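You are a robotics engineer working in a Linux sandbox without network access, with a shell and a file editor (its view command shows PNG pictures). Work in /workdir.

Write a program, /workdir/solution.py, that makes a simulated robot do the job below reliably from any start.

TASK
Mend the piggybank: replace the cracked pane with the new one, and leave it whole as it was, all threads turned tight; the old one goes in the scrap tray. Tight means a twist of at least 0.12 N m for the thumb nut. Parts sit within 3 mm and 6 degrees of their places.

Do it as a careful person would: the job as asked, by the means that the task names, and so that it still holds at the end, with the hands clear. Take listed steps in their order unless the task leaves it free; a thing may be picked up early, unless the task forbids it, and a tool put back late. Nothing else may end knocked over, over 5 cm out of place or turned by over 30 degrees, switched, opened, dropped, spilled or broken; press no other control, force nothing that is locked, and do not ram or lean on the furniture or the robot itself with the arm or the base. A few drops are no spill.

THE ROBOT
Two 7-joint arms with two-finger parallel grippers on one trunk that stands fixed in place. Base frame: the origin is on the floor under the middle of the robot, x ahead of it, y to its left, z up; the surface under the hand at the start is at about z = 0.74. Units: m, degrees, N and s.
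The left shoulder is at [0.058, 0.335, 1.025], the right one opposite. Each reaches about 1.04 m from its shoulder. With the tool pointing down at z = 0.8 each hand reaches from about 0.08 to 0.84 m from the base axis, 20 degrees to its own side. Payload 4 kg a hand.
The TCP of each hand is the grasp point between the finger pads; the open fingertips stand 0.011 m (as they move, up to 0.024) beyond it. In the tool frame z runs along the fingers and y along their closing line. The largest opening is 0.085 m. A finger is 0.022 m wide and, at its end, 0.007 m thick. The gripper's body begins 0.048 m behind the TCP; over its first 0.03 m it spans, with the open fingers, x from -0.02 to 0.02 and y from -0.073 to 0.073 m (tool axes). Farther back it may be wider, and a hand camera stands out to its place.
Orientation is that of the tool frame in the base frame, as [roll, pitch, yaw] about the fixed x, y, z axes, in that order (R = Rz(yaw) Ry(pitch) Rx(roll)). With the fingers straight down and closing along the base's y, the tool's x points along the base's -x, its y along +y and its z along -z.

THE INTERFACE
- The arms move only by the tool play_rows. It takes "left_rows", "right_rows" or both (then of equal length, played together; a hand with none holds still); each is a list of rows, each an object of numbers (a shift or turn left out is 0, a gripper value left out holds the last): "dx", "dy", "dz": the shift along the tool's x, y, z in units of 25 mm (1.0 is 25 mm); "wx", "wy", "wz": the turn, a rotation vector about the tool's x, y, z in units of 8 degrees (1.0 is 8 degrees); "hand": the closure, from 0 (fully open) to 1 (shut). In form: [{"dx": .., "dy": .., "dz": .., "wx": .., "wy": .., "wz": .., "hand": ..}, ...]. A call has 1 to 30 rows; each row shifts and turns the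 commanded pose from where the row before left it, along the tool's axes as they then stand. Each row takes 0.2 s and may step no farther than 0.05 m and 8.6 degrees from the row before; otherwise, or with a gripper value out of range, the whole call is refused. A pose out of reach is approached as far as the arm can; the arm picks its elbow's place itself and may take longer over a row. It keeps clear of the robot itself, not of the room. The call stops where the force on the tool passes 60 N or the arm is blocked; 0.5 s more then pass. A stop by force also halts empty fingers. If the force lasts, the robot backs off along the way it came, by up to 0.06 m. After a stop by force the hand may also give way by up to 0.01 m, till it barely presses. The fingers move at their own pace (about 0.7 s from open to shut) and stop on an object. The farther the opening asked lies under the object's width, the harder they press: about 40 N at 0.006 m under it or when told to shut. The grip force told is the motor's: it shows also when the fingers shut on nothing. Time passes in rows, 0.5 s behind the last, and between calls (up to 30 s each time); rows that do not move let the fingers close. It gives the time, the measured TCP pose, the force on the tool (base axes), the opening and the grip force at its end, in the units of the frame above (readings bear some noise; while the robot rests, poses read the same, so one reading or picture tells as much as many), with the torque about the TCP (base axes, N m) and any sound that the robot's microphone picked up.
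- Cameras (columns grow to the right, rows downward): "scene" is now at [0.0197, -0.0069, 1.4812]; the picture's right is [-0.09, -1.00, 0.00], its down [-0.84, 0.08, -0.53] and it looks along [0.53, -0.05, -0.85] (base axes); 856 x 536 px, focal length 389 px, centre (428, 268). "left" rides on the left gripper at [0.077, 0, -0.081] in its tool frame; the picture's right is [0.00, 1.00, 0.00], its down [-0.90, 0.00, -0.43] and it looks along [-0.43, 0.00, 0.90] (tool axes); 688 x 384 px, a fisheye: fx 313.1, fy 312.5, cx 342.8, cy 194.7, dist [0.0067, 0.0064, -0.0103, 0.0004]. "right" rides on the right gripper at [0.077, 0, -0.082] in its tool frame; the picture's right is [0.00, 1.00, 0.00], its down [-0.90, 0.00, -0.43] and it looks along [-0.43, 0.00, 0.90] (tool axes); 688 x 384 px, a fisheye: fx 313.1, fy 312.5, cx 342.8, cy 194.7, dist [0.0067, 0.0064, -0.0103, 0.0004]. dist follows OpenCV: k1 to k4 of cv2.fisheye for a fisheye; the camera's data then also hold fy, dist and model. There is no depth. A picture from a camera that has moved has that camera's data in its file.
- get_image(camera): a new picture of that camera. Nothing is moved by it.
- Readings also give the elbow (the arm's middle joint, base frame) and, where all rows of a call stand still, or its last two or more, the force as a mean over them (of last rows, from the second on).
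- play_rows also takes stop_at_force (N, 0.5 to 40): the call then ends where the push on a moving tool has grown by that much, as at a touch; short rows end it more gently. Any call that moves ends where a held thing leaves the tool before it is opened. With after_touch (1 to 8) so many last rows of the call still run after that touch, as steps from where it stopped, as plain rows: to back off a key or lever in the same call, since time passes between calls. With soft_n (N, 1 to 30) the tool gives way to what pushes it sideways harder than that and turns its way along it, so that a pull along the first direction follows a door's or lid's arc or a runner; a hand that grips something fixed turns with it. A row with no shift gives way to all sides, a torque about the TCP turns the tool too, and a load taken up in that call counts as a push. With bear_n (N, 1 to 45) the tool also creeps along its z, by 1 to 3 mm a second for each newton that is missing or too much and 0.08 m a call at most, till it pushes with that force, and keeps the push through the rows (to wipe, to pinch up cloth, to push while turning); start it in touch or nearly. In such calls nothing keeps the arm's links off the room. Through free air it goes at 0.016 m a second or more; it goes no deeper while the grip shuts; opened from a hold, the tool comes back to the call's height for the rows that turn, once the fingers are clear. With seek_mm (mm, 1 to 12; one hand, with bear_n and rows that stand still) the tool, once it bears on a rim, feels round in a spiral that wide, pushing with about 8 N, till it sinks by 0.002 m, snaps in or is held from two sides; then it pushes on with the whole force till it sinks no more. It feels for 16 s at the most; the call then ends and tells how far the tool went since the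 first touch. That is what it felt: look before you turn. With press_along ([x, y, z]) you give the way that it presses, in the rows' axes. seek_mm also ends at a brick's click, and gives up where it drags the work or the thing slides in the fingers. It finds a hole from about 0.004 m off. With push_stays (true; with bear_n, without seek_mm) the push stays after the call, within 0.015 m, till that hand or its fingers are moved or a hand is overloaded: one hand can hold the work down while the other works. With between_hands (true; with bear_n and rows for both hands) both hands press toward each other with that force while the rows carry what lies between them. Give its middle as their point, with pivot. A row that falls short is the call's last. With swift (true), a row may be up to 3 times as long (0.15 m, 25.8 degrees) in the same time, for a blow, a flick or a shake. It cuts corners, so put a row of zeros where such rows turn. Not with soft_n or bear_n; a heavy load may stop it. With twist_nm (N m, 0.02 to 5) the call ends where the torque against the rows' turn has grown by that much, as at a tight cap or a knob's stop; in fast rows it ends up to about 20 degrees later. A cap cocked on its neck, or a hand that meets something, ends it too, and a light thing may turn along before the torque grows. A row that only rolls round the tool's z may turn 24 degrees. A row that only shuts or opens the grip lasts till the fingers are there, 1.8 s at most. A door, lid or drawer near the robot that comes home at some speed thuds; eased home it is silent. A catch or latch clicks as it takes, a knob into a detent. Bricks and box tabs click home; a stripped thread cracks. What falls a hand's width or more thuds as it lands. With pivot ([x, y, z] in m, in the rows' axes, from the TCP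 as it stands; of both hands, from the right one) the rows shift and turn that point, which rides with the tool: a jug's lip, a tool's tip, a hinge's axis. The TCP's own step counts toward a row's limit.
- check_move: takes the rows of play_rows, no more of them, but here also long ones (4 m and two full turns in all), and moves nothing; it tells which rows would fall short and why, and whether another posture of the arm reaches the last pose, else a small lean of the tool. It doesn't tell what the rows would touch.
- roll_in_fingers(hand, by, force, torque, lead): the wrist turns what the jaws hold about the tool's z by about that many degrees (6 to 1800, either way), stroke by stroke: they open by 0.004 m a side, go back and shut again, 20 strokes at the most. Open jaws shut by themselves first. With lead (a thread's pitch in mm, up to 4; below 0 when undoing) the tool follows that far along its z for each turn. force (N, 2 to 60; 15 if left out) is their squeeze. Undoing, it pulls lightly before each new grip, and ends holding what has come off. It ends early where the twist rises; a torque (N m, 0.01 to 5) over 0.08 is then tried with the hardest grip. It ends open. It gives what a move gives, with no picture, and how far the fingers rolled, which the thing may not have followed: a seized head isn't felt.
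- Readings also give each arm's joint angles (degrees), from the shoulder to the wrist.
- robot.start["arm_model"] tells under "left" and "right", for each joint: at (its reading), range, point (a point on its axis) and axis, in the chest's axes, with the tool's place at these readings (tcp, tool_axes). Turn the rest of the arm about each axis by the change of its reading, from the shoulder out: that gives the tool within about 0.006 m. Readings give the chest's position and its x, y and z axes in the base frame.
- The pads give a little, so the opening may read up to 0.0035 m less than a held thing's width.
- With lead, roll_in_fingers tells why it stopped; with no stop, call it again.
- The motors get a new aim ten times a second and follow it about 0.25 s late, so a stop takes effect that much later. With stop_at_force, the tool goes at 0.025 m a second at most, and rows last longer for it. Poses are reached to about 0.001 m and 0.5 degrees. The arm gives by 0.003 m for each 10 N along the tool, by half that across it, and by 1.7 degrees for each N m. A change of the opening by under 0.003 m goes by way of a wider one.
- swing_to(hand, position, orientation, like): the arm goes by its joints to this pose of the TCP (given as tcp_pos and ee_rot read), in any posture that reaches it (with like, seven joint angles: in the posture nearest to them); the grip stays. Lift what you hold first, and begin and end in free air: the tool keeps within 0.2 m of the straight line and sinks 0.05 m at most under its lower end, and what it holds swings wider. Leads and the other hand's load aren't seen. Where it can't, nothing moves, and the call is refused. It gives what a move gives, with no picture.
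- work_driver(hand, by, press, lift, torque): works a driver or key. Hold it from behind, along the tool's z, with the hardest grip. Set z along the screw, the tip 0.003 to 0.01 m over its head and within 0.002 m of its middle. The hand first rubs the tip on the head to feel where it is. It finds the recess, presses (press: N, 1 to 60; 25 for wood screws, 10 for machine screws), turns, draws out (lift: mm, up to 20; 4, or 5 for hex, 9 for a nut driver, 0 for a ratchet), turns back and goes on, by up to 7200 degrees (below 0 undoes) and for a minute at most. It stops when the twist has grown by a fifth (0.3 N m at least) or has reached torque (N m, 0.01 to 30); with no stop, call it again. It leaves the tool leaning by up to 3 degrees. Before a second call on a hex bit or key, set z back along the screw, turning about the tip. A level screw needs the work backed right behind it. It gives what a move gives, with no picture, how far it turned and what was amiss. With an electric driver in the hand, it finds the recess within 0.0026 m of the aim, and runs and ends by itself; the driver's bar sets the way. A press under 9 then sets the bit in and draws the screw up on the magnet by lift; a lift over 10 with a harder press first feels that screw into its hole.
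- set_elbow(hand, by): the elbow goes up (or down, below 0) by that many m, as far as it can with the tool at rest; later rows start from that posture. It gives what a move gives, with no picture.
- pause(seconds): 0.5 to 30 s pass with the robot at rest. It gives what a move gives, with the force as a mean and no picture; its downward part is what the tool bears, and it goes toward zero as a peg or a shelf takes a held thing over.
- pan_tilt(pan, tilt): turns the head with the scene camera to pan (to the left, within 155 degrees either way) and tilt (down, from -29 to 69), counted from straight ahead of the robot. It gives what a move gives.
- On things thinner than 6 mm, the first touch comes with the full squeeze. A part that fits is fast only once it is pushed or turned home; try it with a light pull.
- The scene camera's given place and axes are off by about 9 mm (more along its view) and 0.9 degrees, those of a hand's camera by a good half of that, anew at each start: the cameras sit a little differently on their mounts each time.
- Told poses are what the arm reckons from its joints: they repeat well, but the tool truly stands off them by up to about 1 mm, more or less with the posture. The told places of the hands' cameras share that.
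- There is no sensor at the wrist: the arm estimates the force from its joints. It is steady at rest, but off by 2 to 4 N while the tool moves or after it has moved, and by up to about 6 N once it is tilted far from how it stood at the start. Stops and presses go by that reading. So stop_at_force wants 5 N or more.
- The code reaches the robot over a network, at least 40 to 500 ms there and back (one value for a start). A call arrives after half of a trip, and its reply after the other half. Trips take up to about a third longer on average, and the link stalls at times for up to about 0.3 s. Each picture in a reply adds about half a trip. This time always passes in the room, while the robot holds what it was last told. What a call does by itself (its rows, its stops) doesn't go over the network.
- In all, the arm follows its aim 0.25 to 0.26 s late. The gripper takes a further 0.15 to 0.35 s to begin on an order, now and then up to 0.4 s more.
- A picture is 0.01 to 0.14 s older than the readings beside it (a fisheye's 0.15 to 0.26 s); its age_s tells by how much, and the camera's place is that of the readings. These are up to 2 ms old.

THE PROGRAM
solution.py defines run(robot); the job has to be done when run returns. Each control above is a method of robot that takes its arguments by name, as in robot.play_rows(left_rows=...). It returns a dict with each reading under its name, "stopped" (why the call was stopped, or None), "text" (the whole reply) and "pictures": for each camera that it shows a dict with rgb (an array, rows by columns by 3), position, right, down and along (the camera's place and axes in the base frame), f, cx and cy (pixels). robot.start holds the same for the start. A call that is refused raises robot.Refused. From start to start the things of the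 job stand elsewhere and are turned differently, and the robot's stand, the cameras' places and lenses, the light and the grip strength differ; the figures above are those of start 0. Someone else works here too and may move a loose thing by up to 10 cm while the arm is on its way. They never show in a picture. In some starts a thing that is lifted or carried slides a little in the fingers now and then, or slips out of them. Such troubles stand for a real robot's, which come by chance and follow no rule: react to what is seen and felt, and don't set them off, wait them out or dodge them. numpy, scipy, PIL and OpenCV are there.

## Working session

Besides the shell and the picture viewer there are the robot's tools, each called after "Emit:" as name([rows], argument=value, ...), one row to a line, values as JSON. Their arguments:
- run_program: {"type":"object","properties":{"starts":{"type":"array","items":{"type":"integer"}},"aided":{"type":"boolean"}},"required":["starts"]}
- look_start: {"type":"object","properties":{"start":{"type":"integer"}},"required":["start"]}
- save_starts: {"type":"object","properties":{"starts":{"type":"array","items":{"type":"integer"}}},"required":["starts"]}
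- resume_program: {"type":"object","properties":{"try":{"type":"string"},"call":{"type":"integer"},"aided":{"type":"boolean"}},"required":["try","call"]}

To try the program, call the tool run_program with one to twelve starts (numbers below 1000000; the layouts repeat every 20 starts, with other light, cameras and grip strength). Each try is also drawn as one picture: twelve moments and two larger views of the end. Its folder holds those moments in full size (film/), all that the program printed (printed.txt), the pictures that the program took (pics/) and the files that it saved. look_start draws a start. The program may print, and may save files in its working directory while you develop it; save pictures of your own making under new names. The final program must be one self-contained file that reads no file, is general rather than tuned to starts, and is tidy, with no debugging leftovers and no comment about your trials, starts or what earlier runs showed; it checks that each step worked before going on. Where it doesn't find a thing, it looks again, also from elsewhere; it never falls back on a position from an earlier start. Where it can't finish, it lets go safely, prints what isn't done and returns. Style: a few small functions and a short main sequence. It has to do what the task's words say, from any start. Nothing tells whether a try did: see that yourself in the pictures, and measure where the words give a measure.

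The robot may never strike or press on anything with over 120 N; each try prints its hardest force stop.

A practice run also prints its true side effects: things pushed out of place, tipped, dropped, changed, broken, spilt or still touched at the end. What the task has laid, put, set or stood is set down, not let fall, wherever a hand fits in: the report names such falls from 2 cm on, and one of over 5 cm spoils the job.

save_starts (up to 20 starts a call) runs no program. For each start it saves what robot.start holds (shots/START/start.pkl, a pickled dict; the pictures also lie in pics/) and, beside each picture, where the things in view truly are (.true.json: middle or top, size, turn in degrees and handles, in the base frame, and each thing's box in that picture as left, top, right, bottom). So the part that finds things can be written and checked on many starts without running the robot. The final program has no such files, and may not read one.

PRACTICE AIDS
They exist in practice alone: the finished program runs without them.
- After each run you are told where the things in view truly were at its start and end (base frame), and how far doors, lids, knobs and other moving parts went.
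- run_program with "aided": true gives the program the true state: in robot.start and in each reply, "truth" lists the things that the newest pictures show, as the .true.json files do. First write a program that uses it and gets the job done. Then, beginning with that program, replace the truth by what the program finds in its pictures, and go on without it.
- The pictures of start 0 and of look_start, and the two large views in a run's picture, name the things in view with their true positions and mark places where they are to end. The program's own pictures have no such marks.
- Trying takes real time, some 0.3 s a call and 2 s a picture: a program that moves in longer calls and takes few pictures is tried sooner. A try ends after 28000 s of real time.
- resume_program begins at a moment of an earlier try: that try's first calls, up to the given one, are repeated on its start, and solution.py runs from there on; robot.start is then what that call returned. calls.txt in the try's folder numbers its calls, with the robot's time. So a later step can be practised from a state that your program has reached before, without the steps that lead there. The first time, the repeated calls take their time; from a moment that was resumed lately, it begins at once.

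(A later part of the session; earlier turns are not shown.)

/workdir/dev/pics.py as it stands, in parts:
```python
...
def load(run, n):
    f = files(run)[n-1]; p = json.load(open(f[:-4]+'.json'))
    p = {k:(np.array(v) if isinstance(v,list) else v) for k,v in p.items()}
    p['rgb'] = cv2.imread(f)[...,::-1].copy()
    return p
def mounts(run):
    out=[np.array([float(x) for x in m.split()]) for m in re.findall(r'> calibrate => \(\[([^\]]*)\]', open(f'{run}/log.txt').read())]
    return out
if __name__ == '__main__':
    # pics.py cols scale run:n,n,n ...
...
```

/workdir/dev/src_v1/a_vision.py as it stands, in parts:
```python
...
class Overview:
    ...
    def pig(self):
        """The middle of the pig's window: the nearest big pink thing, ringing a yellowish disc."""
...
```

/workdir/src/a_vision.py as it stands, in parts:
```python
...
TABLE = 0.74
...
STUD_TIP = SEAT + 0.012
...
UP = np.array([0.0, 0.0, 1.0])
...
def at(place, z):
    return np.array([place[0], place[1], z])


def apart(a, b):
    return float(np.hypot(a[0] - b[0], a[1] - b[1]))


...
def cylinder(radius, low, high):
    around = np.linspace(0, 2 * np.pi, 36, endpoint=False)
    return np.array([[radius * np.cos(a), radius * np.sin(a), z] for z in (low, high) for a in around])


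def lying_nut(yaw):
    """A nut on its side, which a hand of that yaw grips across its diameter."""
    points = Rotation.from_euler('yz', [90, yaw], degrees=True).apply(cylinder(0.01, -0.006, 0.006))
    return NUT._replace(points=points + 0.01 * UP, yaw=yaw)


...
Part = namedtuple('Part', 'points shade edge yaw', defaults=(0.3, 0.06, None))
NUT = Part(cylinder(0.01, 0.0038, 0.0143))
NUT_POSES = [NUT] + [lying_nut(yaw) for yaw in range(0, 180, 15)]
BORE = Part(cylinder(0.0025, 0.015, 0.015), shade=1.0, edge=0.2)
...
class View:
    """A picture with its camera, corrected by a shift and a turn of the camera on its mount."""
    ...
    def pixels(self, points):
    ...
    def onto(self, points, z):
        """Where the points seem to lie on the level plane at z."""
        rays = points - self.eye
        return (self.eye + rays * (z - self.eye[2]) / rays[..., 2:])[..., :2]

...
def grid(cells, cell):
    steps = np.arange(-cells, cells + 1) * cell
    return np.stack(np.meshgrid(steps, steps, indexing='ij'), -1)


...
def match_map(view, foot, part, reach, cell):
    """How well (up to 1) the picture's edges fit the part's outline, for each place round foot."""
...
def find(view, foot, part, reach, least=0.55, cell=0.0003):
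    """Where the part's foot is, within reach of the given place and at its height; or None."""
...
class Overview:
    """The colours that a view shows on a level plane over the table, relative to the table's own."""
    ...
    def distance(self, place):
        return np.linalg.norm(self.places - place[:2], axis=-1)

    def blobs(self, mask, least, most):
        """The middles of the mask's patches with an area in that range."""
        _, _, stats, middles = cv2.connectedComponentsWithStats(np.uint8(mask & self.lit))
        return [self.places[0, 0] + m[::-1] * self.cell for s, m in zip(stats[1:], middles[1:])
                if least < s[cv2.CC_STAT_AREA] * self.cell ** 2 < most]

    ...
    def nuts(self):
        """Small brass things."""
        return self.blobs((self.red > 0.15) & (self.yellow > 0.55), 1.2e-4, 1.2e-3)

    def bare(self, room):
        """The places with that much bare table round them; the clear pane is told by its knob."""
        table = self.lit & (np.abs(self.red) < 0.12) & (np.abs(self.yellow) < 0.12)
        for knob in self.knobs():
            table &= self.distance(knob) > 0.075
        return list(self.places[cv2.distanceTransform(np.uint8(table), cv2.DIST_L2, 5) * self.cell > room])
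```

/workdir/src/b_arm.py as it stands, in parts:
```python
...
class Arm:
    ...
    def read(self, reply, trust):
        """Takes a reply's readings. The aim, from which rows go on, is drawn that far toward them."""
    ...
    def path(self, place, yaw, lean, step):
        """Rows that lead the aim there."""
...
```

View /workdir/view/m.png

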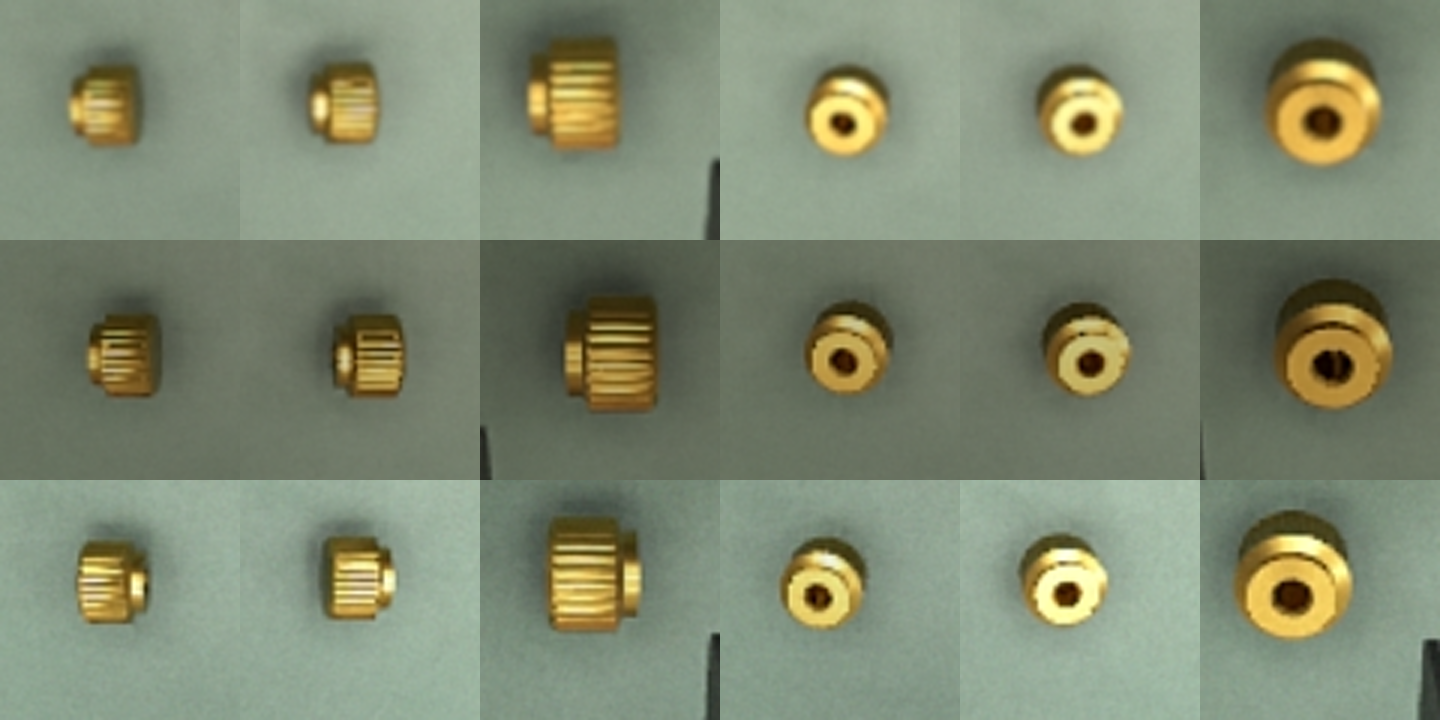

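```bash
cd /workdir && cat > dev/t14.py <<'E'
import sys, re, json
sys.path.insert(0,'src'); sys.path.insert(0,'dev')
from a_vision import *
import pics as P
np.set_printoptions(precision=1, suppress=True, linewidth=200)
for run,side in (('010_start0',0),('010_start4',0),('010_start18',1)):
    r='runs/'+run; m=P.mounts(r)[side]
    L=open(r+'/log.txt').read().split('\n'); last=None
    print(run)
    for l in L:
        q=re.search(r' [lr] (\[[^\]]*\]) (\[[^\]]*\]) F',l)
        if q: last=(np.array(eval(q.group(1))),np.array(eval(q.group(2))))
        q=re.search(r'PIC (\d+) (left|right)',l)
        if q and 29<=int(q.group(1))<=42 or (q and int(q.group(1))==13):
            pic=P.load(r,int(q.group(1))); v=View(pic,m); R=Rotation.from_euler('xyz',last[1],degrees=True)
            cam=R.inv().apply(pic['position']-last[0])*1000
            nut=find(v,last[0]-0.0275*UP,NUT,0.006,least=0.4)
            told=np.column_stack([pic['right'],pic['down'],pic['along']])
            u,w=v.pixels(nut+0.009*UP)
            print(q.group(1),'cam in tool',cam,'nut in tool',R.inv().apply(nut-last[0])[:2]*1000,'px %.1f %.1f'%(u,w),'age',pic.get('age_s'))
E
python3 dev/t14.py; grep -n -A6 "get_image" runs/010_start0/calls.txt | head -8
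```

```text
010_start0
013 cam in tool [ 76.4  -0.6 -80.9] nut in tool [-0.6 -0.7] px 340.2 249.5 age 0.171
029 cam in tool [ 76.3  -0.7 -81.1] nut in tool [-0.3 -0.7] px 340.2 248.4 age 0.191
030 cam in tool [ 77.7   0.5 -80.8] nut in tool [0.9 0.6] px 340.1 249.6 age 0.195
031 cam in tool [ 77.3   0.2 -81.2] nut in tool [0.5 0.4] px 340.0 249.1 age 0.192
032 cam in tool [ 77.4   0.3 -80.9] nut in tool [0.9 0.5] px 340.1 249.1 age 0.182
033 cam in tool [ 77.9   0.4 -80.9] nut in tool [1.  0.4] px 340.0 249.2 age 0.191
034 cam in tool [ 77.6   0.3 -80.8] nut in tool [1.1 0.6] px 340.1 249.1 age 0.163
035 cam in tool [ 77.5   0.8 -81. ] nut in tool [0.7 0.9] px 340.2 249.4 age 0.195
036 cam in tool [ 77.8   0.4 -80.9] nut in tool [0.8 0.4] px 340.0 250.1 age 0.167
037 cam in tool [ 77.6   0.2 -81.1] nut in tool [0.8 0.3] px 340.2 249.6 age 0.166
038 cam in tool [ 77.5   0.1 -81. ] nut in tool [0.7 0.3] px 340.3 249.6 age 0.169
039 cam in tool [ 77.9   0.3 -81.1] nut in tool [0.9 0.4] px 340.0 249.6 age 0.167
040 cam in tool [ 77.7   0.4 -81.1] nut in tool [0.7 0.4] px 340.0 249.6 age 0.187
041 cam in tool [ 77.8   0.7 -80.8] nut in tool [0.8 0.8] px 340.2 249.5 age 0.166
042 cam in tool [ 77.5   0.2 -81. ] nut in tool [0.7 0.3] px 340.3 249.6 age 0.178
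010_start4
013 cam in tool [ 77.1   0.6 -81.1] nut in tool [0.2 0.4] px 343.3 256.5 age 0.193
029 cam in tool [ 77.1   0.7 -81.3] nut in tool [0.4 0.4] px 343.4 255.6 age 0.181
030 cam in tool [ 76.8  -0.5 -81.1] nut in tool [-0.8 -0.8] px 343.2 256.5 age 0.174
031 cam in tool [ 76.7  -0.5 -81.5] nut in tool [-0.9 -0.5] px 343.3 256.0 age 0.163
032 cam in tool [ 76.6  -0.4 -81.4] nut in tool [-0.6 -0.5] px 343.3 256.1 age 0.192
033 cam in tool [ 76.5  -0.1 -81.1] nut in tool [-0.7 -0.6] px 343.1 256.4 age 0.193
034 cam in tool [ 76.6  -0.5 -81.5] nut in tool [-1.1 -0.8] px 343.0 256.4 age 0.177
035 cam in tool [ 76.7  -0.3 -81.1] nut in tool [-0.8 -0.5] px 343.4 256.4 age 0.168
036 cam in tool [ 76.6   0.  -81.2] nut in tool [-1.  -0.2] px 343.3 256.5 age 0.181
037 cam in tool [ 76.3  -0.5 -81.1] nut in tool [-0.3 -0.7] px 343.3 254.7 age 0.192
038 cam in tool [ 76.4  -0.6 -81. ] nut in tool [ 0.3 -1.2] px 342.9 254.5 age 0.173
039 cam in tool [ 76.5  -0.5 -81.4] nut in tool [-0.1 -0.9] px 343.2 254.2 age 0.171
040 cam in tool [ 76.4  -0.5 -81. ] nut in tool [ 0.  -0.7] px 343.2 254.4 age 0.177
041 cam in tool [ 76.5  -0.2 -80.8] nut in tool [ 0.3 -0.7] px 342.9 254.7 age 0.178
042 cam in tool [ 76.7  -0.3 -81.1] nut in tool [ 0.3 -0.8] px 343.0 254.4 age 0.174
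010_start18
013 cam in tool [ 77.1  -1.2 -82.9] nut in tool [ 0.4 -1.6] px 334.1 246.7 age 0.237
029 cam in tool [ 77.1  -0.7 -83. ] nut in tool [ 0.1 -1. ] px 334.4 247.2 age 0.26
030 cam in tool [ 77.7  -1.1 -83.1] nut in tool [ 0.3 -1.7] px 333.8 247.6 age 0.233
031 cam in tool [ 77.4  -1.  -83.1] nut in tool [ 0.1 -1.3] px 334.2 247.6 age 0.253
032 cam in tool [ 77.7  -0.7 -83.1] nut in tool [ 0.2 -0.9] px 334.4 247.9 age 0.232
033 cam in tool [ 77.6  -0.6 -83.1] nut in tool [ 0.3 -1. ] px 334.0 247.7 age 0.251
034 cam in tool [ 77.6  -0.8 -82.9] nut in tool [ 0.1 -1.1] px 334.3 247.8 age 0.232
035 cam in tool [ 77.4  -0.9 -83. ] nut in tool [ 0.2 -1. ] px 334.4 247.6 age 0.254
036 cam in tool [ 77.4  -0.8 -82.9] nut in tool [ 0.  -1.2] px 334.3 248.3 age 0.25
037 cam in tool [ 77.7  -0.9 -83. ] nut in tool [-0.  -1.1] px 334.4 248.4 age 0.232
038 cam in tool [ 77.3  -0.9 -83. ] nut in tool [-0.4 -1.3] px 334.3 248.3 age 0.246
039 cam in tool [ 77.4  -0.9 -82.9] nut in tool [-0.2 -1.2] px 334.1 248.2 age 0.239
040 cam in tool [ 77.8  -0.6 -82.8] nut in tool [ 0.1 -0.8] px 334.3 248.6 age 0.237
041 cam in tool [ 78.   -0.  -82.4] nut in tool [ 0.8 -0.3] px 334.5 248.3 age 0.253
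042 cam in tool [ 77.5  -0.9 -83. ] nut in tool [ 0.2 -1.2] px 334.4 247.8 age 0.241
6:6 9.6 s get_image
7-7 12.8 s play_rows
8:8 12.9 s get_image
9-9 14.4 s play_rows
10:10 14.5 s get_image
11-11 16.9 s play_rows
12:12 17.0 s get_image
13-13 19.5 s play_rows
```

```bash
cd /workdir && cat >> dev/pics.py <<'E'
def truths(run):
    """{pic number: (camera, who, [(name, centre, yaw, tilt)])}"""
    out={}; cur=None
    for l in open(f'{run}/log.txt'):
        q=re.match(r'#\d+ (\S*) PIC (\d+) (\w+)',l)
        if q: cur=out[int(q.group(2))]=(q.group(3),q.group(1),[])
        q=re.match(r'\s+T (.*?) (\[.*?\]) yaw (\S+) tilt (\S+)',l)
        if q and cur: cur[2].append((q.group(1),np.array(eval(q.group(2))),float(q.group(3)),float(q.group(4))))
    return out
E
python3 - <<'E'
s=open('/workdir/dev/pics.py').read()
a=s.index("if __name__"); b=s.index("def truths")
open('/workdir/dev/pics.py','w').write(s[:a]+s[b:]+s[a:b])
E
cat > dev/t15.py <<'E'
import sys, re, json, time
sys.path.insert(0,'src'); sys.path.insert(0,'dev')
from a_vision import *
import a_vision as A
import pics as P
np.set_printoptions(precision=1, suppress=True, linewidth=200)
for run in ('010_start0','010_start4','010_start18','010_start1'):
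    r='runs/'+run; M=P.mounts(r); T=P.truths(r)
    for n,(cam,who,things) in T.items():
        if n not in (2,7,15,16,17,19,20,22,26): continue
        v=View(P.load(r,n),np.zeros(6) if cam=='scene' else M[cam=='right'])
        o=Overview(v,TABLE+0.01); blobs=[p for p in o.nuts() if 0.2<p[0]<0.8 and abs(p[1])<0.6]
        out=[]
        nuts=[v.onto(c+0.002*UP,TABLE+0.01) for name,c,_,_ in things if name=='thumb nut']
        for (name,c,_,tilt) in things:
            if name!='thumb nut': continue
            q=v.onto(c+0.002*UP,TABLE+0.01); u,w=v.pixels(c)
            if not(10<u<v.rgb.shape[1]-10 and 10<w<v.rgb.shape[0]-10): continue
            d=min([apart(q,p) for p in blobs]+[1]); k=o.distance(q)<0.007
            out.append('%s%s(%.0f; r%.2f y%.2f)'%('T' if c[2]<0.76 else 'P','' if tilt==0 else int(tilt),d*1000,np.median(o.red[k]),np.median(o.yellow[k])))
        junk=[p for p in blobs if min([apart(q,p) for q in nuts]+[1])>(0.035 if cam=='scene' else 0.012)]
        print(run,n,cam[0],' '.join(out),'junk',[tuple(p.round(2).tolist()) for p in junk])
E
python3 dev/t15.py
```

```text
010_start0 2 l P(3; r0.35 y0.66) P(3; r0.35 y0.67) P(3; r0.35 y0.69) P(5; r0.31 y0.60) junk []
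010_start0 7 r P(2; r0.35 y0.68) P(2; r0.35 y0.69) P(91; r0.22 y0.44) P(0; r0.36 y0.71) junk []
010_start0 15 l P(2; r0.35 y0.62) P(4; r0.35 y0.55) T(185; r0.14 y0.35) P(3; r0.36 y0.62) junk []
010_start0 16 l T90(270; r0.25 y0.52) junk []
010_start0 17 l T90(260; r0.23 y0.46) junk [(0.58, -0.04)]
010_start0 19 l T180(268; r0.22 y0.49) junk []
010_start0 20 l T180(261; r0.18 y0.37) junk []
010_start0 22 s P(19; r0.37 y0.20) P(22; r0.46 y0.11) T180(243; r0.03 y-0.01) P(21; r0.42 y0.17) junk []
010_start0 26 l T(263; r0.21 y0.51) junk []
010_start4 2 l P(2; r0.36 y0.72) P(2; r0.35 y0.71) P(5; r0.28 y0.56) P(2; r0.35 y0.69) junk []
010_start4 7 r P(1; r0.35 y0.68) P(2; r0.35 y0.68) P(94; r0.21 y0.51) P(94; r0.20 y0.50) junk []
010_start4 15 l P(4; r0.37 y0.62) P(4; r0.42 y0.65) T(185; r0.19 y0.42) P(4; r0.37 y0.68) junk []
010_start4 16 l T90(267; r0.26 y0.47) junk [(0.63, 0.04)]
010_start4 17 l T90(2; r0.27 y0.59) junk []
010_start4 19 l T180(267; r0.28 y0.56) junk [(0.63, 0.05)]
010_start4 20 l T180(1000; r0.22 y0.44) junk []
010_start4 22 s P(25; r0.29 y0.17) P(27; r0.30 y0.04) T180(212; r0.14 y0.17) P(20; r0.33 y0.33) junk []
010_start4 26 l T(266; r0.26 y0.54) junk [(0.63, 0.05)]
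010_start18 2 l P(2; r0.36 y0.70) P(2; r0.36 y0.71) P(4; r0.30 y0.62) P(3; r0.34 y0.67) junk []
010_start18 7 r P(0; r0.35 y0.68) P(1; r0.34 y0.68) P(93; r0.14 y0.28) P(92; r0.24 y0.52) junk []
010_start18 15 r P(4; r0.31 y0.55) P(6; r0.33 y0.50) P(6; r0.34 y0.55) T(181; r0.14 y0.30) junk []
010_start18 16 r T90(2; r0.28 y0.55) junk [(0.68, -0.02)]
010_start18 17 r T90(270; r0.24 y0.37) junk []
010_start18 19 r T180(260; r0.25 y0.50) junk [(0.68, -0.02)]
010_start18 20 r T180(268; r0.17 y0.28) junk [(0.69, 0.0)]
010_start18 22 s P(2; r0.39 y0.60) P(5; r0.38 y0.55) P(3; r0.38 y0.60) T180(231; r0.29 y0.45) junk []
010_start18 26 r T(261; r0.20 y0.45) junk [(0.68, -0.02)]
010_start1 2 l P(1; r0.36 y0.69) P(2; r0.35 y0.68) P(3; r0.32 y0.63) P(4; r0.35 y0.66) junk []
010_start1 7 r P(2; r0.35 y0.69) P(1; r0.34 y0.69) P(92; r0.14 y0.44) P(3; r0.24 y0.62) junk []
010_start1 15 r P(2; r0.39 y0.67) P(1; r0.40 y0.63) P(2; r0.35 y0.65) T(183; r0.10 y0.38) junk []
```

```bash
cd /workdir && python3 - <<'E'
s=open('src/a_vision.py').read()
s=s.replace('''        """Small brass things."""
        return self.blobs((self.red > 0.15) & (self.yellow > 0.55), 1.2e-4, 1.2e-3)
''','''        """Small brass things; against the table a paler yellow will do than against the pig."""
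        return [p for yellow in (0.2, 0.35, 0.55)
                for p in self.blobs((self.red > 0.08) & (self.yellow > yellow), 1.2e-4, 1.2e-3)]
''')
open('src/a_vision.py','w').write(s)
E
python3 dev/t15.py | cut -c1-230 | sed -E 's/; r[-0-9.]+ y[-0-9.]+//g'
cat > dev/t16.py <<'E'
import sys, re, json, time
sys.path.insert(0,'src'); sys.path.insert(0,'dev')
from a_vision import *
import pics as P
np.set_printoptions(precision=3, suppress=True, linewidth=200)
def scores(views, guess, parts, reach, avoid=(), cell=0.001):
    places = guess[:2] + grid(round(reach / cell), cell)
    allowed = np.all([np.linalg.norm(places - p[:2], axis=-1) > 0.012 for p in avoid], axis=0)
    out=[]
    for z in np.arange(TABLE, STUD_TIP + 0.005, 0.005):
        for part in parts:
            match = np.mean([match_map(view, at(guess, z), part, reach, cell) for view in views], axis=0) * allowed
            out.append((round(float(match.max()),2),round(float(z),3),part.yaw,places[np.unravel_index(match.argmax(), match.shape)]))
    return sorted(out,key=lambda o:-o[0])
if __name__=='__main__':
  for run,side in (('010_start0',0),('010_start4',0),('010_start18',1)):
    r='runs/'+run; M=P.mounts(r); T=P.truths(r)
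    for a in (16,19,23,26):
        views=[View(P.load(r,n),M[side]) for n in (a,a+1)]
        c,tilt=[(c,t) for name,c,_,t in T[a][2] if name=='thumb nut' and c[2]<0.76][0]
        t=time.time(); o=scores(views,c+[0.005,-0.004,0],NUT_POSES,0.025); t=time.time()-t
        other=[x for x in o if (x[2] is None)!=(o[0][2] is None)][0]
        junk=scores(views,c,NUT_POSES,0.025,[c])[0]
        v=View(P.load(r,a+2),M[side]); f=at(o[0][3],TABLE)
        print(run,tilt,'best',o[0][:3],(o[0][3]-c[:2])*1000,'other',other[:3],'junk',junk[:3],'bore %.2f'%match_map(v,f,BORE,0.004,0.0003).max(),[round(float(match_map(w,f,BORE,0.004,0.0003).max()),2) for w in views],'%.1fs'%t)
E
python3 dev/t16.py
```

```text
010_start0 2 l P(3) P(3) P(3) P(4) junk [(0.48, -0.1), (0.61, -0.1), (0.63, 0.1)]
010_start0 7 r P(2) P(2) P(1) P(0) junk [(0.57, -0.1), (0.59, 0.13), (0.6, -0.1), (0.62, 0.11)]
010_start0 15 l P(2) P(3) T(2) P(2) junk [(0.44, -0.09), (0.45, 0.02), (0.44, 0.09), (0.45, 0.09), (0.47, -0.1), (0.48, 0.11), (0.56, 0.03), (0.62, -0.03)]
010_start0 16 l T90(2) junk [(0.58, 0.02), (0.58, 0.04)]
010_start0 17 l T90(1) junk [(0.47, -0.04), (0.58, 0.04), (0.58, -0.04), (0.58, 0.06), (0.58, -0.04)]
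010_start0 19 l T180(2) junk [(0.47, -0.02), (0.53, -0.09), (0.58, 0.02), (0.58, 0.04)]
010_start0 20 l T180(2) junk [(0.47, -0.04), (0.59, 0.05), (0.58, -0.04), (0.58, 0.06)]
010_start0 22 s P(12) P(22) T180(20) P(21) junk [(0.48, 0.02), (0.48, -0.05), (0.5, 0.1), (0.54, 0.09), (0.56, 0.02), (0.59, -0.11), (0.61, 0.11), (0.64, 0.09)]
010_start0 26 l T(3) junk [(0.48, -0.01), (0.53, -0.1), (0.58, 0.02), (0.58, 0.03)]
010_start4 2 l P(2) P(2) P(2) P(2) junk [(0.52, 0.01), (0.57, -0.0), (0.64, 0.23), (0.65, -0.0), (0.6, 0.08)]
010_start4 7 r P(1) P(2) P(2) P(3) junk [(0.57, 0.2), (0.62, -0.0), (0.7, 0.13)]
010_start4 15 l P(4) P(4) T(1) P(4) junk [(0.49, 0.02), (0.5, 0.12), (0.49, 0.2), (0.5, 0.2), (0.52, 0.01), (0.61, 0.14), (0.67, 0.07), (0.61, 0.15)]
010_start4 16 l T90(1) junk [(0.63, 0.14), (0.63, 0.12), (0.51, 0.14), (0.63, 0.04), (0.63, 0.04)]
010_start4 17 l T90(1) junk [(0.52, 0.06), (0.63, 0.09), (0.63, 0.16), (0.63, 0.14), (0.51, 0.06), (0.63, 0.07), (0.63, 0.16)]
010_start4 19 l T180(1) junk [(0.52, 0.1), (0.63, 0.07), (0.62, 0.14), (0.63, 0.12), (0.63, 0.05), (0.63, 0.05)]
010_start4 20 l T180(1) junk [(0.52, 0.06), (0.63, 0.11), (0.63, 0.16), (0.63, 0.07), (0.63, 0.14), (0.51, 0.06), (0.63, 0.16)]
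010_start4 22 s P(24) P(26) T180(11) P(17) junk [(0.47, 0.05), (0.47, 0.17), (0.48, 0.14), (0.48, 0.19), (0.5, 0.05), (0.49, 0.13), (0.52, 0.2), (0.55, 0.2), (0.57, 0.14), (0.58,
010_start4 26 l T(1) junk [(0.63, 0.07), (0.62, 0.14), (0.63, 0.05), (0.63, 0.05)]
010_start18 2 l P(2) P(2) P(4) P(3) junk [(0.58, -0.14), (0.62, -0.15), (0.69, 0.08), (0.73, 0.05), (0.75, 0.05)]
010_start18 7 r P(0) P(1) P(4) P(2) junk [(0.7, -0.15), (0.72, 0.05)]
010_start18 15 r P(4) P(5) P(6) T(2) junk [(0.54, 0.04), (0.56, -0.09), (0.58, 0.06), (0.65, -0.06), (0.67, -0.1), (0.72, -0.08)]
010_start18 16 r T90(2) junk [(0.68, -0.11), (0.68, -0.08), (0.68, -0.03), (0.68, -0.11), (0.68, -0.02), (0.68, -0.02)]
010_start18 17 r T90(1) junk [(0.56, -0.09), (0.68, -0.09), (0.68, -0.06), (0.68, -0.09)]
010_start18 19 r T180(2) junk [(0.54, -0.07), (0.68, -0.11), (0.67, -0.07), (0.68, -0.03), (0.68, -0.02), (0.68, -0.02)]
010_start18 20 r T180(2) junk [(0.56, -0.1), (0.68, -0.09), (0.68, -0.06), (0.68, -0.09), (0.69, 0.0)]
010_start18 22 s P(1) P(4) P(3) T180(2) junk [(0.54, -0.12), (0.54, 0.03), (0.55, 0.02), (0.56, -0.09), (0.57, -0.14), (0.58, 0.05), (0.62, 0.05), (0.64, 0.07), (0.65, -0.06), (0
010_start18 26 r T(2) junk [(0.68, -0.11), (0.67, -0.07), (0.68, -0.03), (0.68, -0.11), (0.68, -0.02), (0.68, -0.02)]
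010_start1 2 l P(1) P(1) P(3) P(2) junk [(0.52, -0.15), (0.64, 0.08), (0.66, -0.15), (0.68, 0.05), (0.69, -0.07)]
010_start1 7 r P(2) P(1) P(2) P(3) junk [(0.63, -0.15), (0.64, 0.08), (0.67, 0.06)]
010_start1 15 r P(2) P(1) P(2) T(1) junk [(0.49, -0.06), (0.49, 0.04), (0.5, -0.02), (0.51, -0.09), (0.53, 0.07), (0.58, 0.08), (0.62, -0.09), (0.61, -0.06), (0.67, -0.08), (0.7,
010_start0 90.0 best (0.48, 0.74, 90) [ 0. -1.] other (0.47, 0.74, None) junk (0.24, 0.765, 0) bore 0.26 [0.23, 0.24] 1.2s
010_start0 180.0 best (0.66, 0.74, None) [ 0. -2.] other (0.56, 0.74, 165) junk (0.24, 0.76, 0) bore 0.89 [0.9, 0.96] 1.0s
010_start0 90.0 best (0.48, 0.74, 90) [ 0. -3.] other (0.46, 0.74, None) junk (0.23, 0.765, 0) bore 0.31 [0.28, 0.28] 1.0s
010_start0 0.0 best (0.64, 0.74, None) [ 1. -2.] other (0.54, 0.74, 0) junk (0.21, 0.775, 105) bore 0.08 [0.12, 0.06] 1.0s
010_start4 90.0 best (0.49, 0.745, 90) [-3.  1.] other (0.45, 0.74, None) junk (0.25, 0.765, 0) bore 0.24 [0.26, 0.31] 1.0s
010_start4 180.0 best (0.64, 0.74, None) [-1.  1.] other (0.54, 0.74, 165) junk (0.23, 0.76, 0) bore 0.69 [0.8, 0.92] 1.0s
010_start4 90.0 best (0.48, 0.74, 90) [0. 0.] other (0.45, 0.74, None) junk (0.25, 0.765, 0) bore 0.26 [0.32, 0.27] 0.9s
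010_start4 0.0 best (0.65, 0.74, None) [0. 1.] other (0.54, 0.74, 0) junk (0.21, 0.775, 75) bore 0.13 [0.08, 0.12] 1.0s
010_start18 90.0 best (0.47, 0.74, 90) [-1. -2.] other (0.43, 0.74, None) junk (0.26, 0.765, 0) bore 0.25 [0.25, 0.29] 0.9s
010_start18 180.0 best (0.62, 0.74, None) [-2. -1.] other (0.52, 0.74, 150) junk (0.26, 0.76, 0) bore 0.84 [0.83, 0.91] 0.9s
010_start18 90.0 best (0.48, 0.74, 90) [-1. -1.] other (0.44, 0.74, None) junk (0.26, 0.765, 0) bore 0.24 [0.32, 0.28] 0.9s
010_start18 0.0 best (0.63, 0.74, None) [-1. -1.] other (0.51, 0.74, 165) junk (0.21, 0.775, 105) bore 0.09 [0.1, 0.07] 1.0s
```

```bash
cd /workdir && python3 - <<'E'
s=open('src/a_vision.py').read()
a=s.index('''        """Small brass things;'''); b=s.index('    def bare(')
s=s[:a]+'''        """Nut-sized spots that are more yellow than what lies round them."""
        wide, narrow = (np.uint8(np.linalg.norm(grid(n, 1), axis=-1) < n + 0.5) for n in (8, 2))
        spots = cv2.morphologyEx(np.where(self.lit, self.yellow, 0), cv2.MORPH_TOPHAT, wide)
        return self.blobs(cv2.morphologyEx(spots, cv2.MORPH_OPEN, narrow) > 0.22, 1e-4, 1e-3)

'''+s[b:]
s=s.replace('''    points = Rotation.from_euler('yz', [90, yaw], degrees=True).apply(cylinder(0.01, -0.006, 0.006))
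    return NUT._replace(points=points + 0.01 * UP, yaw=yaw)''','''    points = np.r_[cylinder(0.01, -0.005, 0.005), cylinder(0.007, -0.009, 0.006)]
    return Part(Rotation.from_euler('yz', [90, yaw], degrees=True).apply(points) + 0.01 * UP, yaw=yaw)''')
s=s.replace("range(0, 180, 15)]","range(0, 360, 20)]")
open('src/a_vision.py','w').write(s)
E
python3 dev/t15.py | cut -c1-230 | sed -E 's/; r[-0-9.]+ y[-0-9.]+//g'; python3 dev/t16.py; sed -i 's/cell=0.001):/cell=0.0006):/' dev/t16.py; python3 dev/t16.py
```

```text
010_start0 2 l P(3) P(3) P(3) P(2) junk [(0.53, -0.02), (0.55, -0.01)]
010_start0 7 r P(1) P(2) P(5) P(0) junk [(0.55, 0.01)]
010_start0 15 l P(1) P(2) T(2) P(3) junk []
010_start0 16 l T90(2) junk []
010_start0 17 l T90(1) junk [(0.58, -0.04)]
010_start0 19 l T180(3) junk []
010_start0 20 l T180(2) junk []
010_start0 22 s P(22) P(23) T180(20) P(23) junk []
010_start0 26 l T(4) junk []
010_start4 2 l P(7) P(2) P(2) P(1) junk [(0.6, 0.09)]
010_start4 7 r P(2) P(2) P(3) P(2) junk [(0.61, 0.11)]
010_start4 15 l P(3) P(3) T(1) P(5) junk []
010_start4 16 l T90(0) junk [(0.57, 0.02), (0.6, 0.01), (0.63, 0.04)]
010_start4 17 l T90(1) junk [(0.61, 0.01), (0.63, 0.07), (0.63, 0.16)]
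010_start4 19 l T180(1) junk [(0.57, 0.02), (0.6, 0.01), (0.63, 0.05)]
010_start4 20 l T180(1) junk [(0.61, 0.01), (0.63, 0.07), (0.63, 0.16)]
010_start4 22 s P(19) P(24) T180(11) P(17) junk [(0.58, 0.01), (0.6, 0.11)]
010_start4 26 l T(1) junk [(0.57, 0.02), (0.58, 0.01), (0.6, 0.01), (0.63, 0.05)]
010_start18 2 l P(84) P(3) P(4) P(2) junk [(0.65, -0.06)]
010_start18 7 r P(1) P(2) P(53) P(1) junk [(0.65, -0.04)]
010_start18 15 r P(3) P(4) P(6) T(2) junk [(0.56, -0.09)]
010_start18 16 r T90(2) junk [(0.68, -0.02)]
010_start18 17 r T90(1) junk [(0.57, -0.1), (0.69, 0.0)]
010_start18 19 r T180(2) junk [(0.56, -0.1), (0.57, -0.02), (0.68, -0.02)]
010_start18 20 r T180(4) junk [(0.66, -0.15), (0.69, 0.0)]
010_start18 22 s P(2) P(4) P(3) T180(4) junk [(0.67, -0.06), (0.7, -0.15)]
010_start18 26 r T(2) junk [(0.56, -0.1), (0.57, -0.02), (0.68, -0.02)]
010_start1 2 l P(3) P(1) P(3) P(2) junk [(0.6, -0.06)]
010_start1 7 r P(2) P(3) P(6) P(2) junk [(0.6, -0.04)]
010_start1 15 r P(2) P(2) P(3) T(1) junk []
010_start0 90.0 best (0.54, 0.74, 80) [0. 0.] other (0.47, 0.74, None) junk (0.24, 0.76, 160) bore 0.25 [0.23, 0.24] 1.6s
010_start0 180.0 best (0.66, 0.74, None) [ 0. -2.] other (0.61, 0.74, 0) junk (0.28, 0.76, 180) bore 0.89 [0.9, 0.96] 1.4s
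010_start0 90.0 best (0.55, 0.74, 280) [ 0. -4.] other (0.46, 0.74, None) junk (0.23, 0.76, 200) bore 0.31 [0.28, 0.28] 1.4s
010_start0 0.0 best (0.64, 0.74, None) [ 1. -2.] other (0.59, 0.74, 0) junk (0.23, 0.765, 200) bore 0.08 [0.12, 0.06] 1.4s
010_start4 90.0 best (0.52, 0.74, 80) [0. 2.] other (0.45, 0.74, None) junk (0.24, 0.76, 160) bore 0.22 [0.26, 0.31] 1.4s
010_start4 180.0 best (0.64, 0.74, None) [-1.  1.] other (0.6, 0.74, 140) junk (0.25, 0.76, 160) bore 0.69 [0.8, 0.92] 1.5s
010_start4 90.0 best (0.53, 0.74, 280) [ 0. -1.] other (0.45, 0.74, None) junk (0.24, 0.76, 180) bore 0.26 [0.34, 0.28] 1.5s
010_start4 0.0 best (0.65, 0.74, None) [0. 1.] other (0.59, 0.74, 160) junk (0.23, 0.76, 160) bore 0.13 [0.08, 0.12] 1.5s
010_start18 90.0 best (0.51, 0.74, 280) [-1. -3.] other (0.43, 0.74, None) junk (0.26, 0.76, 180) bore 0.25 [0.28, 0.29] 1.5s
010_start18 180.0 best (0.62, 0.74, None) [-2. -1.] other (0.58, 0.74, 160) junk (0.3, 0.755, 200) bore 0.84 [0.83, 0.91] 1.6s
010_start18 90.0 best (0.52, 0.74, 80) [-1.  0.] other (0.44, 0.74, None) junk (0.26, 0.76, 180) bore 0.23 [0.32, 0.3] 1.6s
010_start18 0.0 best (0.63, 0.74, None) [-1. -1.] other (0.56, 0.74, 160) junk (0.25, 0.76, 200) bore 0.09 [0.1, 0.07] 1.5s
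010_start0 90.0 best (0.63, 0.74, 80) [ 0.2 -0.4] other (0.54, 0.74, None) junk (0.25, 0.76, 160) bore 0.26 [0.23, 0.24] 3.4s
010_start0 180.0 best (0.79, 0.74, None) [-0.4 -1.6] other (0.73, 0.74, 160) junk (0.32, 0.76, 160) bore 0.89 [0.9, 0.96] 2.9s
010_start0 90.0 best (0.66, 0.74, 280) [ 0.2 -3.4] other (0.53, 0.74, None) junk (0.24, 0.76, 200) bore 0.31 [0.27, 0.28] 3.2s
010_start0 0.0 best (0.78, 0.74, None) [ 0.8 -2.2] other (0.68, 0.74, 0) junk (0.27, 0.765, 200) bore 0.07 [0.12, 0.05] 3.1s
010_start4 90.0 best (0.62, 0.74, 80) [-0.4  2.6] other (0.52, 0.74, None) junk (0.26, 0.76, 160) bore 0.20 [0.2, 0.3] 3.5s
010_start4 180.0 best (0.79, 0.74, None) [-1.   1.4] other (0.71, 0.74, 160) junk (0.3, 0.76, 180) bore 0.70 [0.81, 0.92] 4.0s
010_start4 90.0 best (0.63, 0.74, 280) [-0.4 -0.4] other (0.52, 0.74, None) junk (0.26, 0.76, 200) bore 0.26 [0.3, 0.3] 3.6s
010_start4 0.0 best (0.8, 0.74, None) [-0.4  0.8] other (0.68, 0.74, 0) junk (0.29, 0.76, 200) bore 0.10 [0.12, 0.09] 3.9s
010_start18 90.0 best (0.6, 0.74, 280) [-1.  -2.8] other (0.5, 0.74, None) junk (0.27, 0.76, 180) bore 0.24 [0.28, 0.29] 3.5s
010_start18 180.0 best (0.76, 0.74, None) [-2.2 -1. ] other (0.68, 0.74, 160) junk (0.33, 0.755, 200) bore 0.83 [0.83, 0.92] 3.4s
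010_start18 90.0 best (0.62, 0.74, 80) [-1.   0.2] other (0.5, 0.74, None) junk (0.28, 0.76, 180) bore 0.24 [0.32, 0.3] 3.5s
010_start18 0.0 best (0.79, 0.74, None) [-1. -1.] other (0.65, 0.74, 0) junk (0.3, 0.76, 220) bore 0.09 [0.1, 0.07] 3.4s
```

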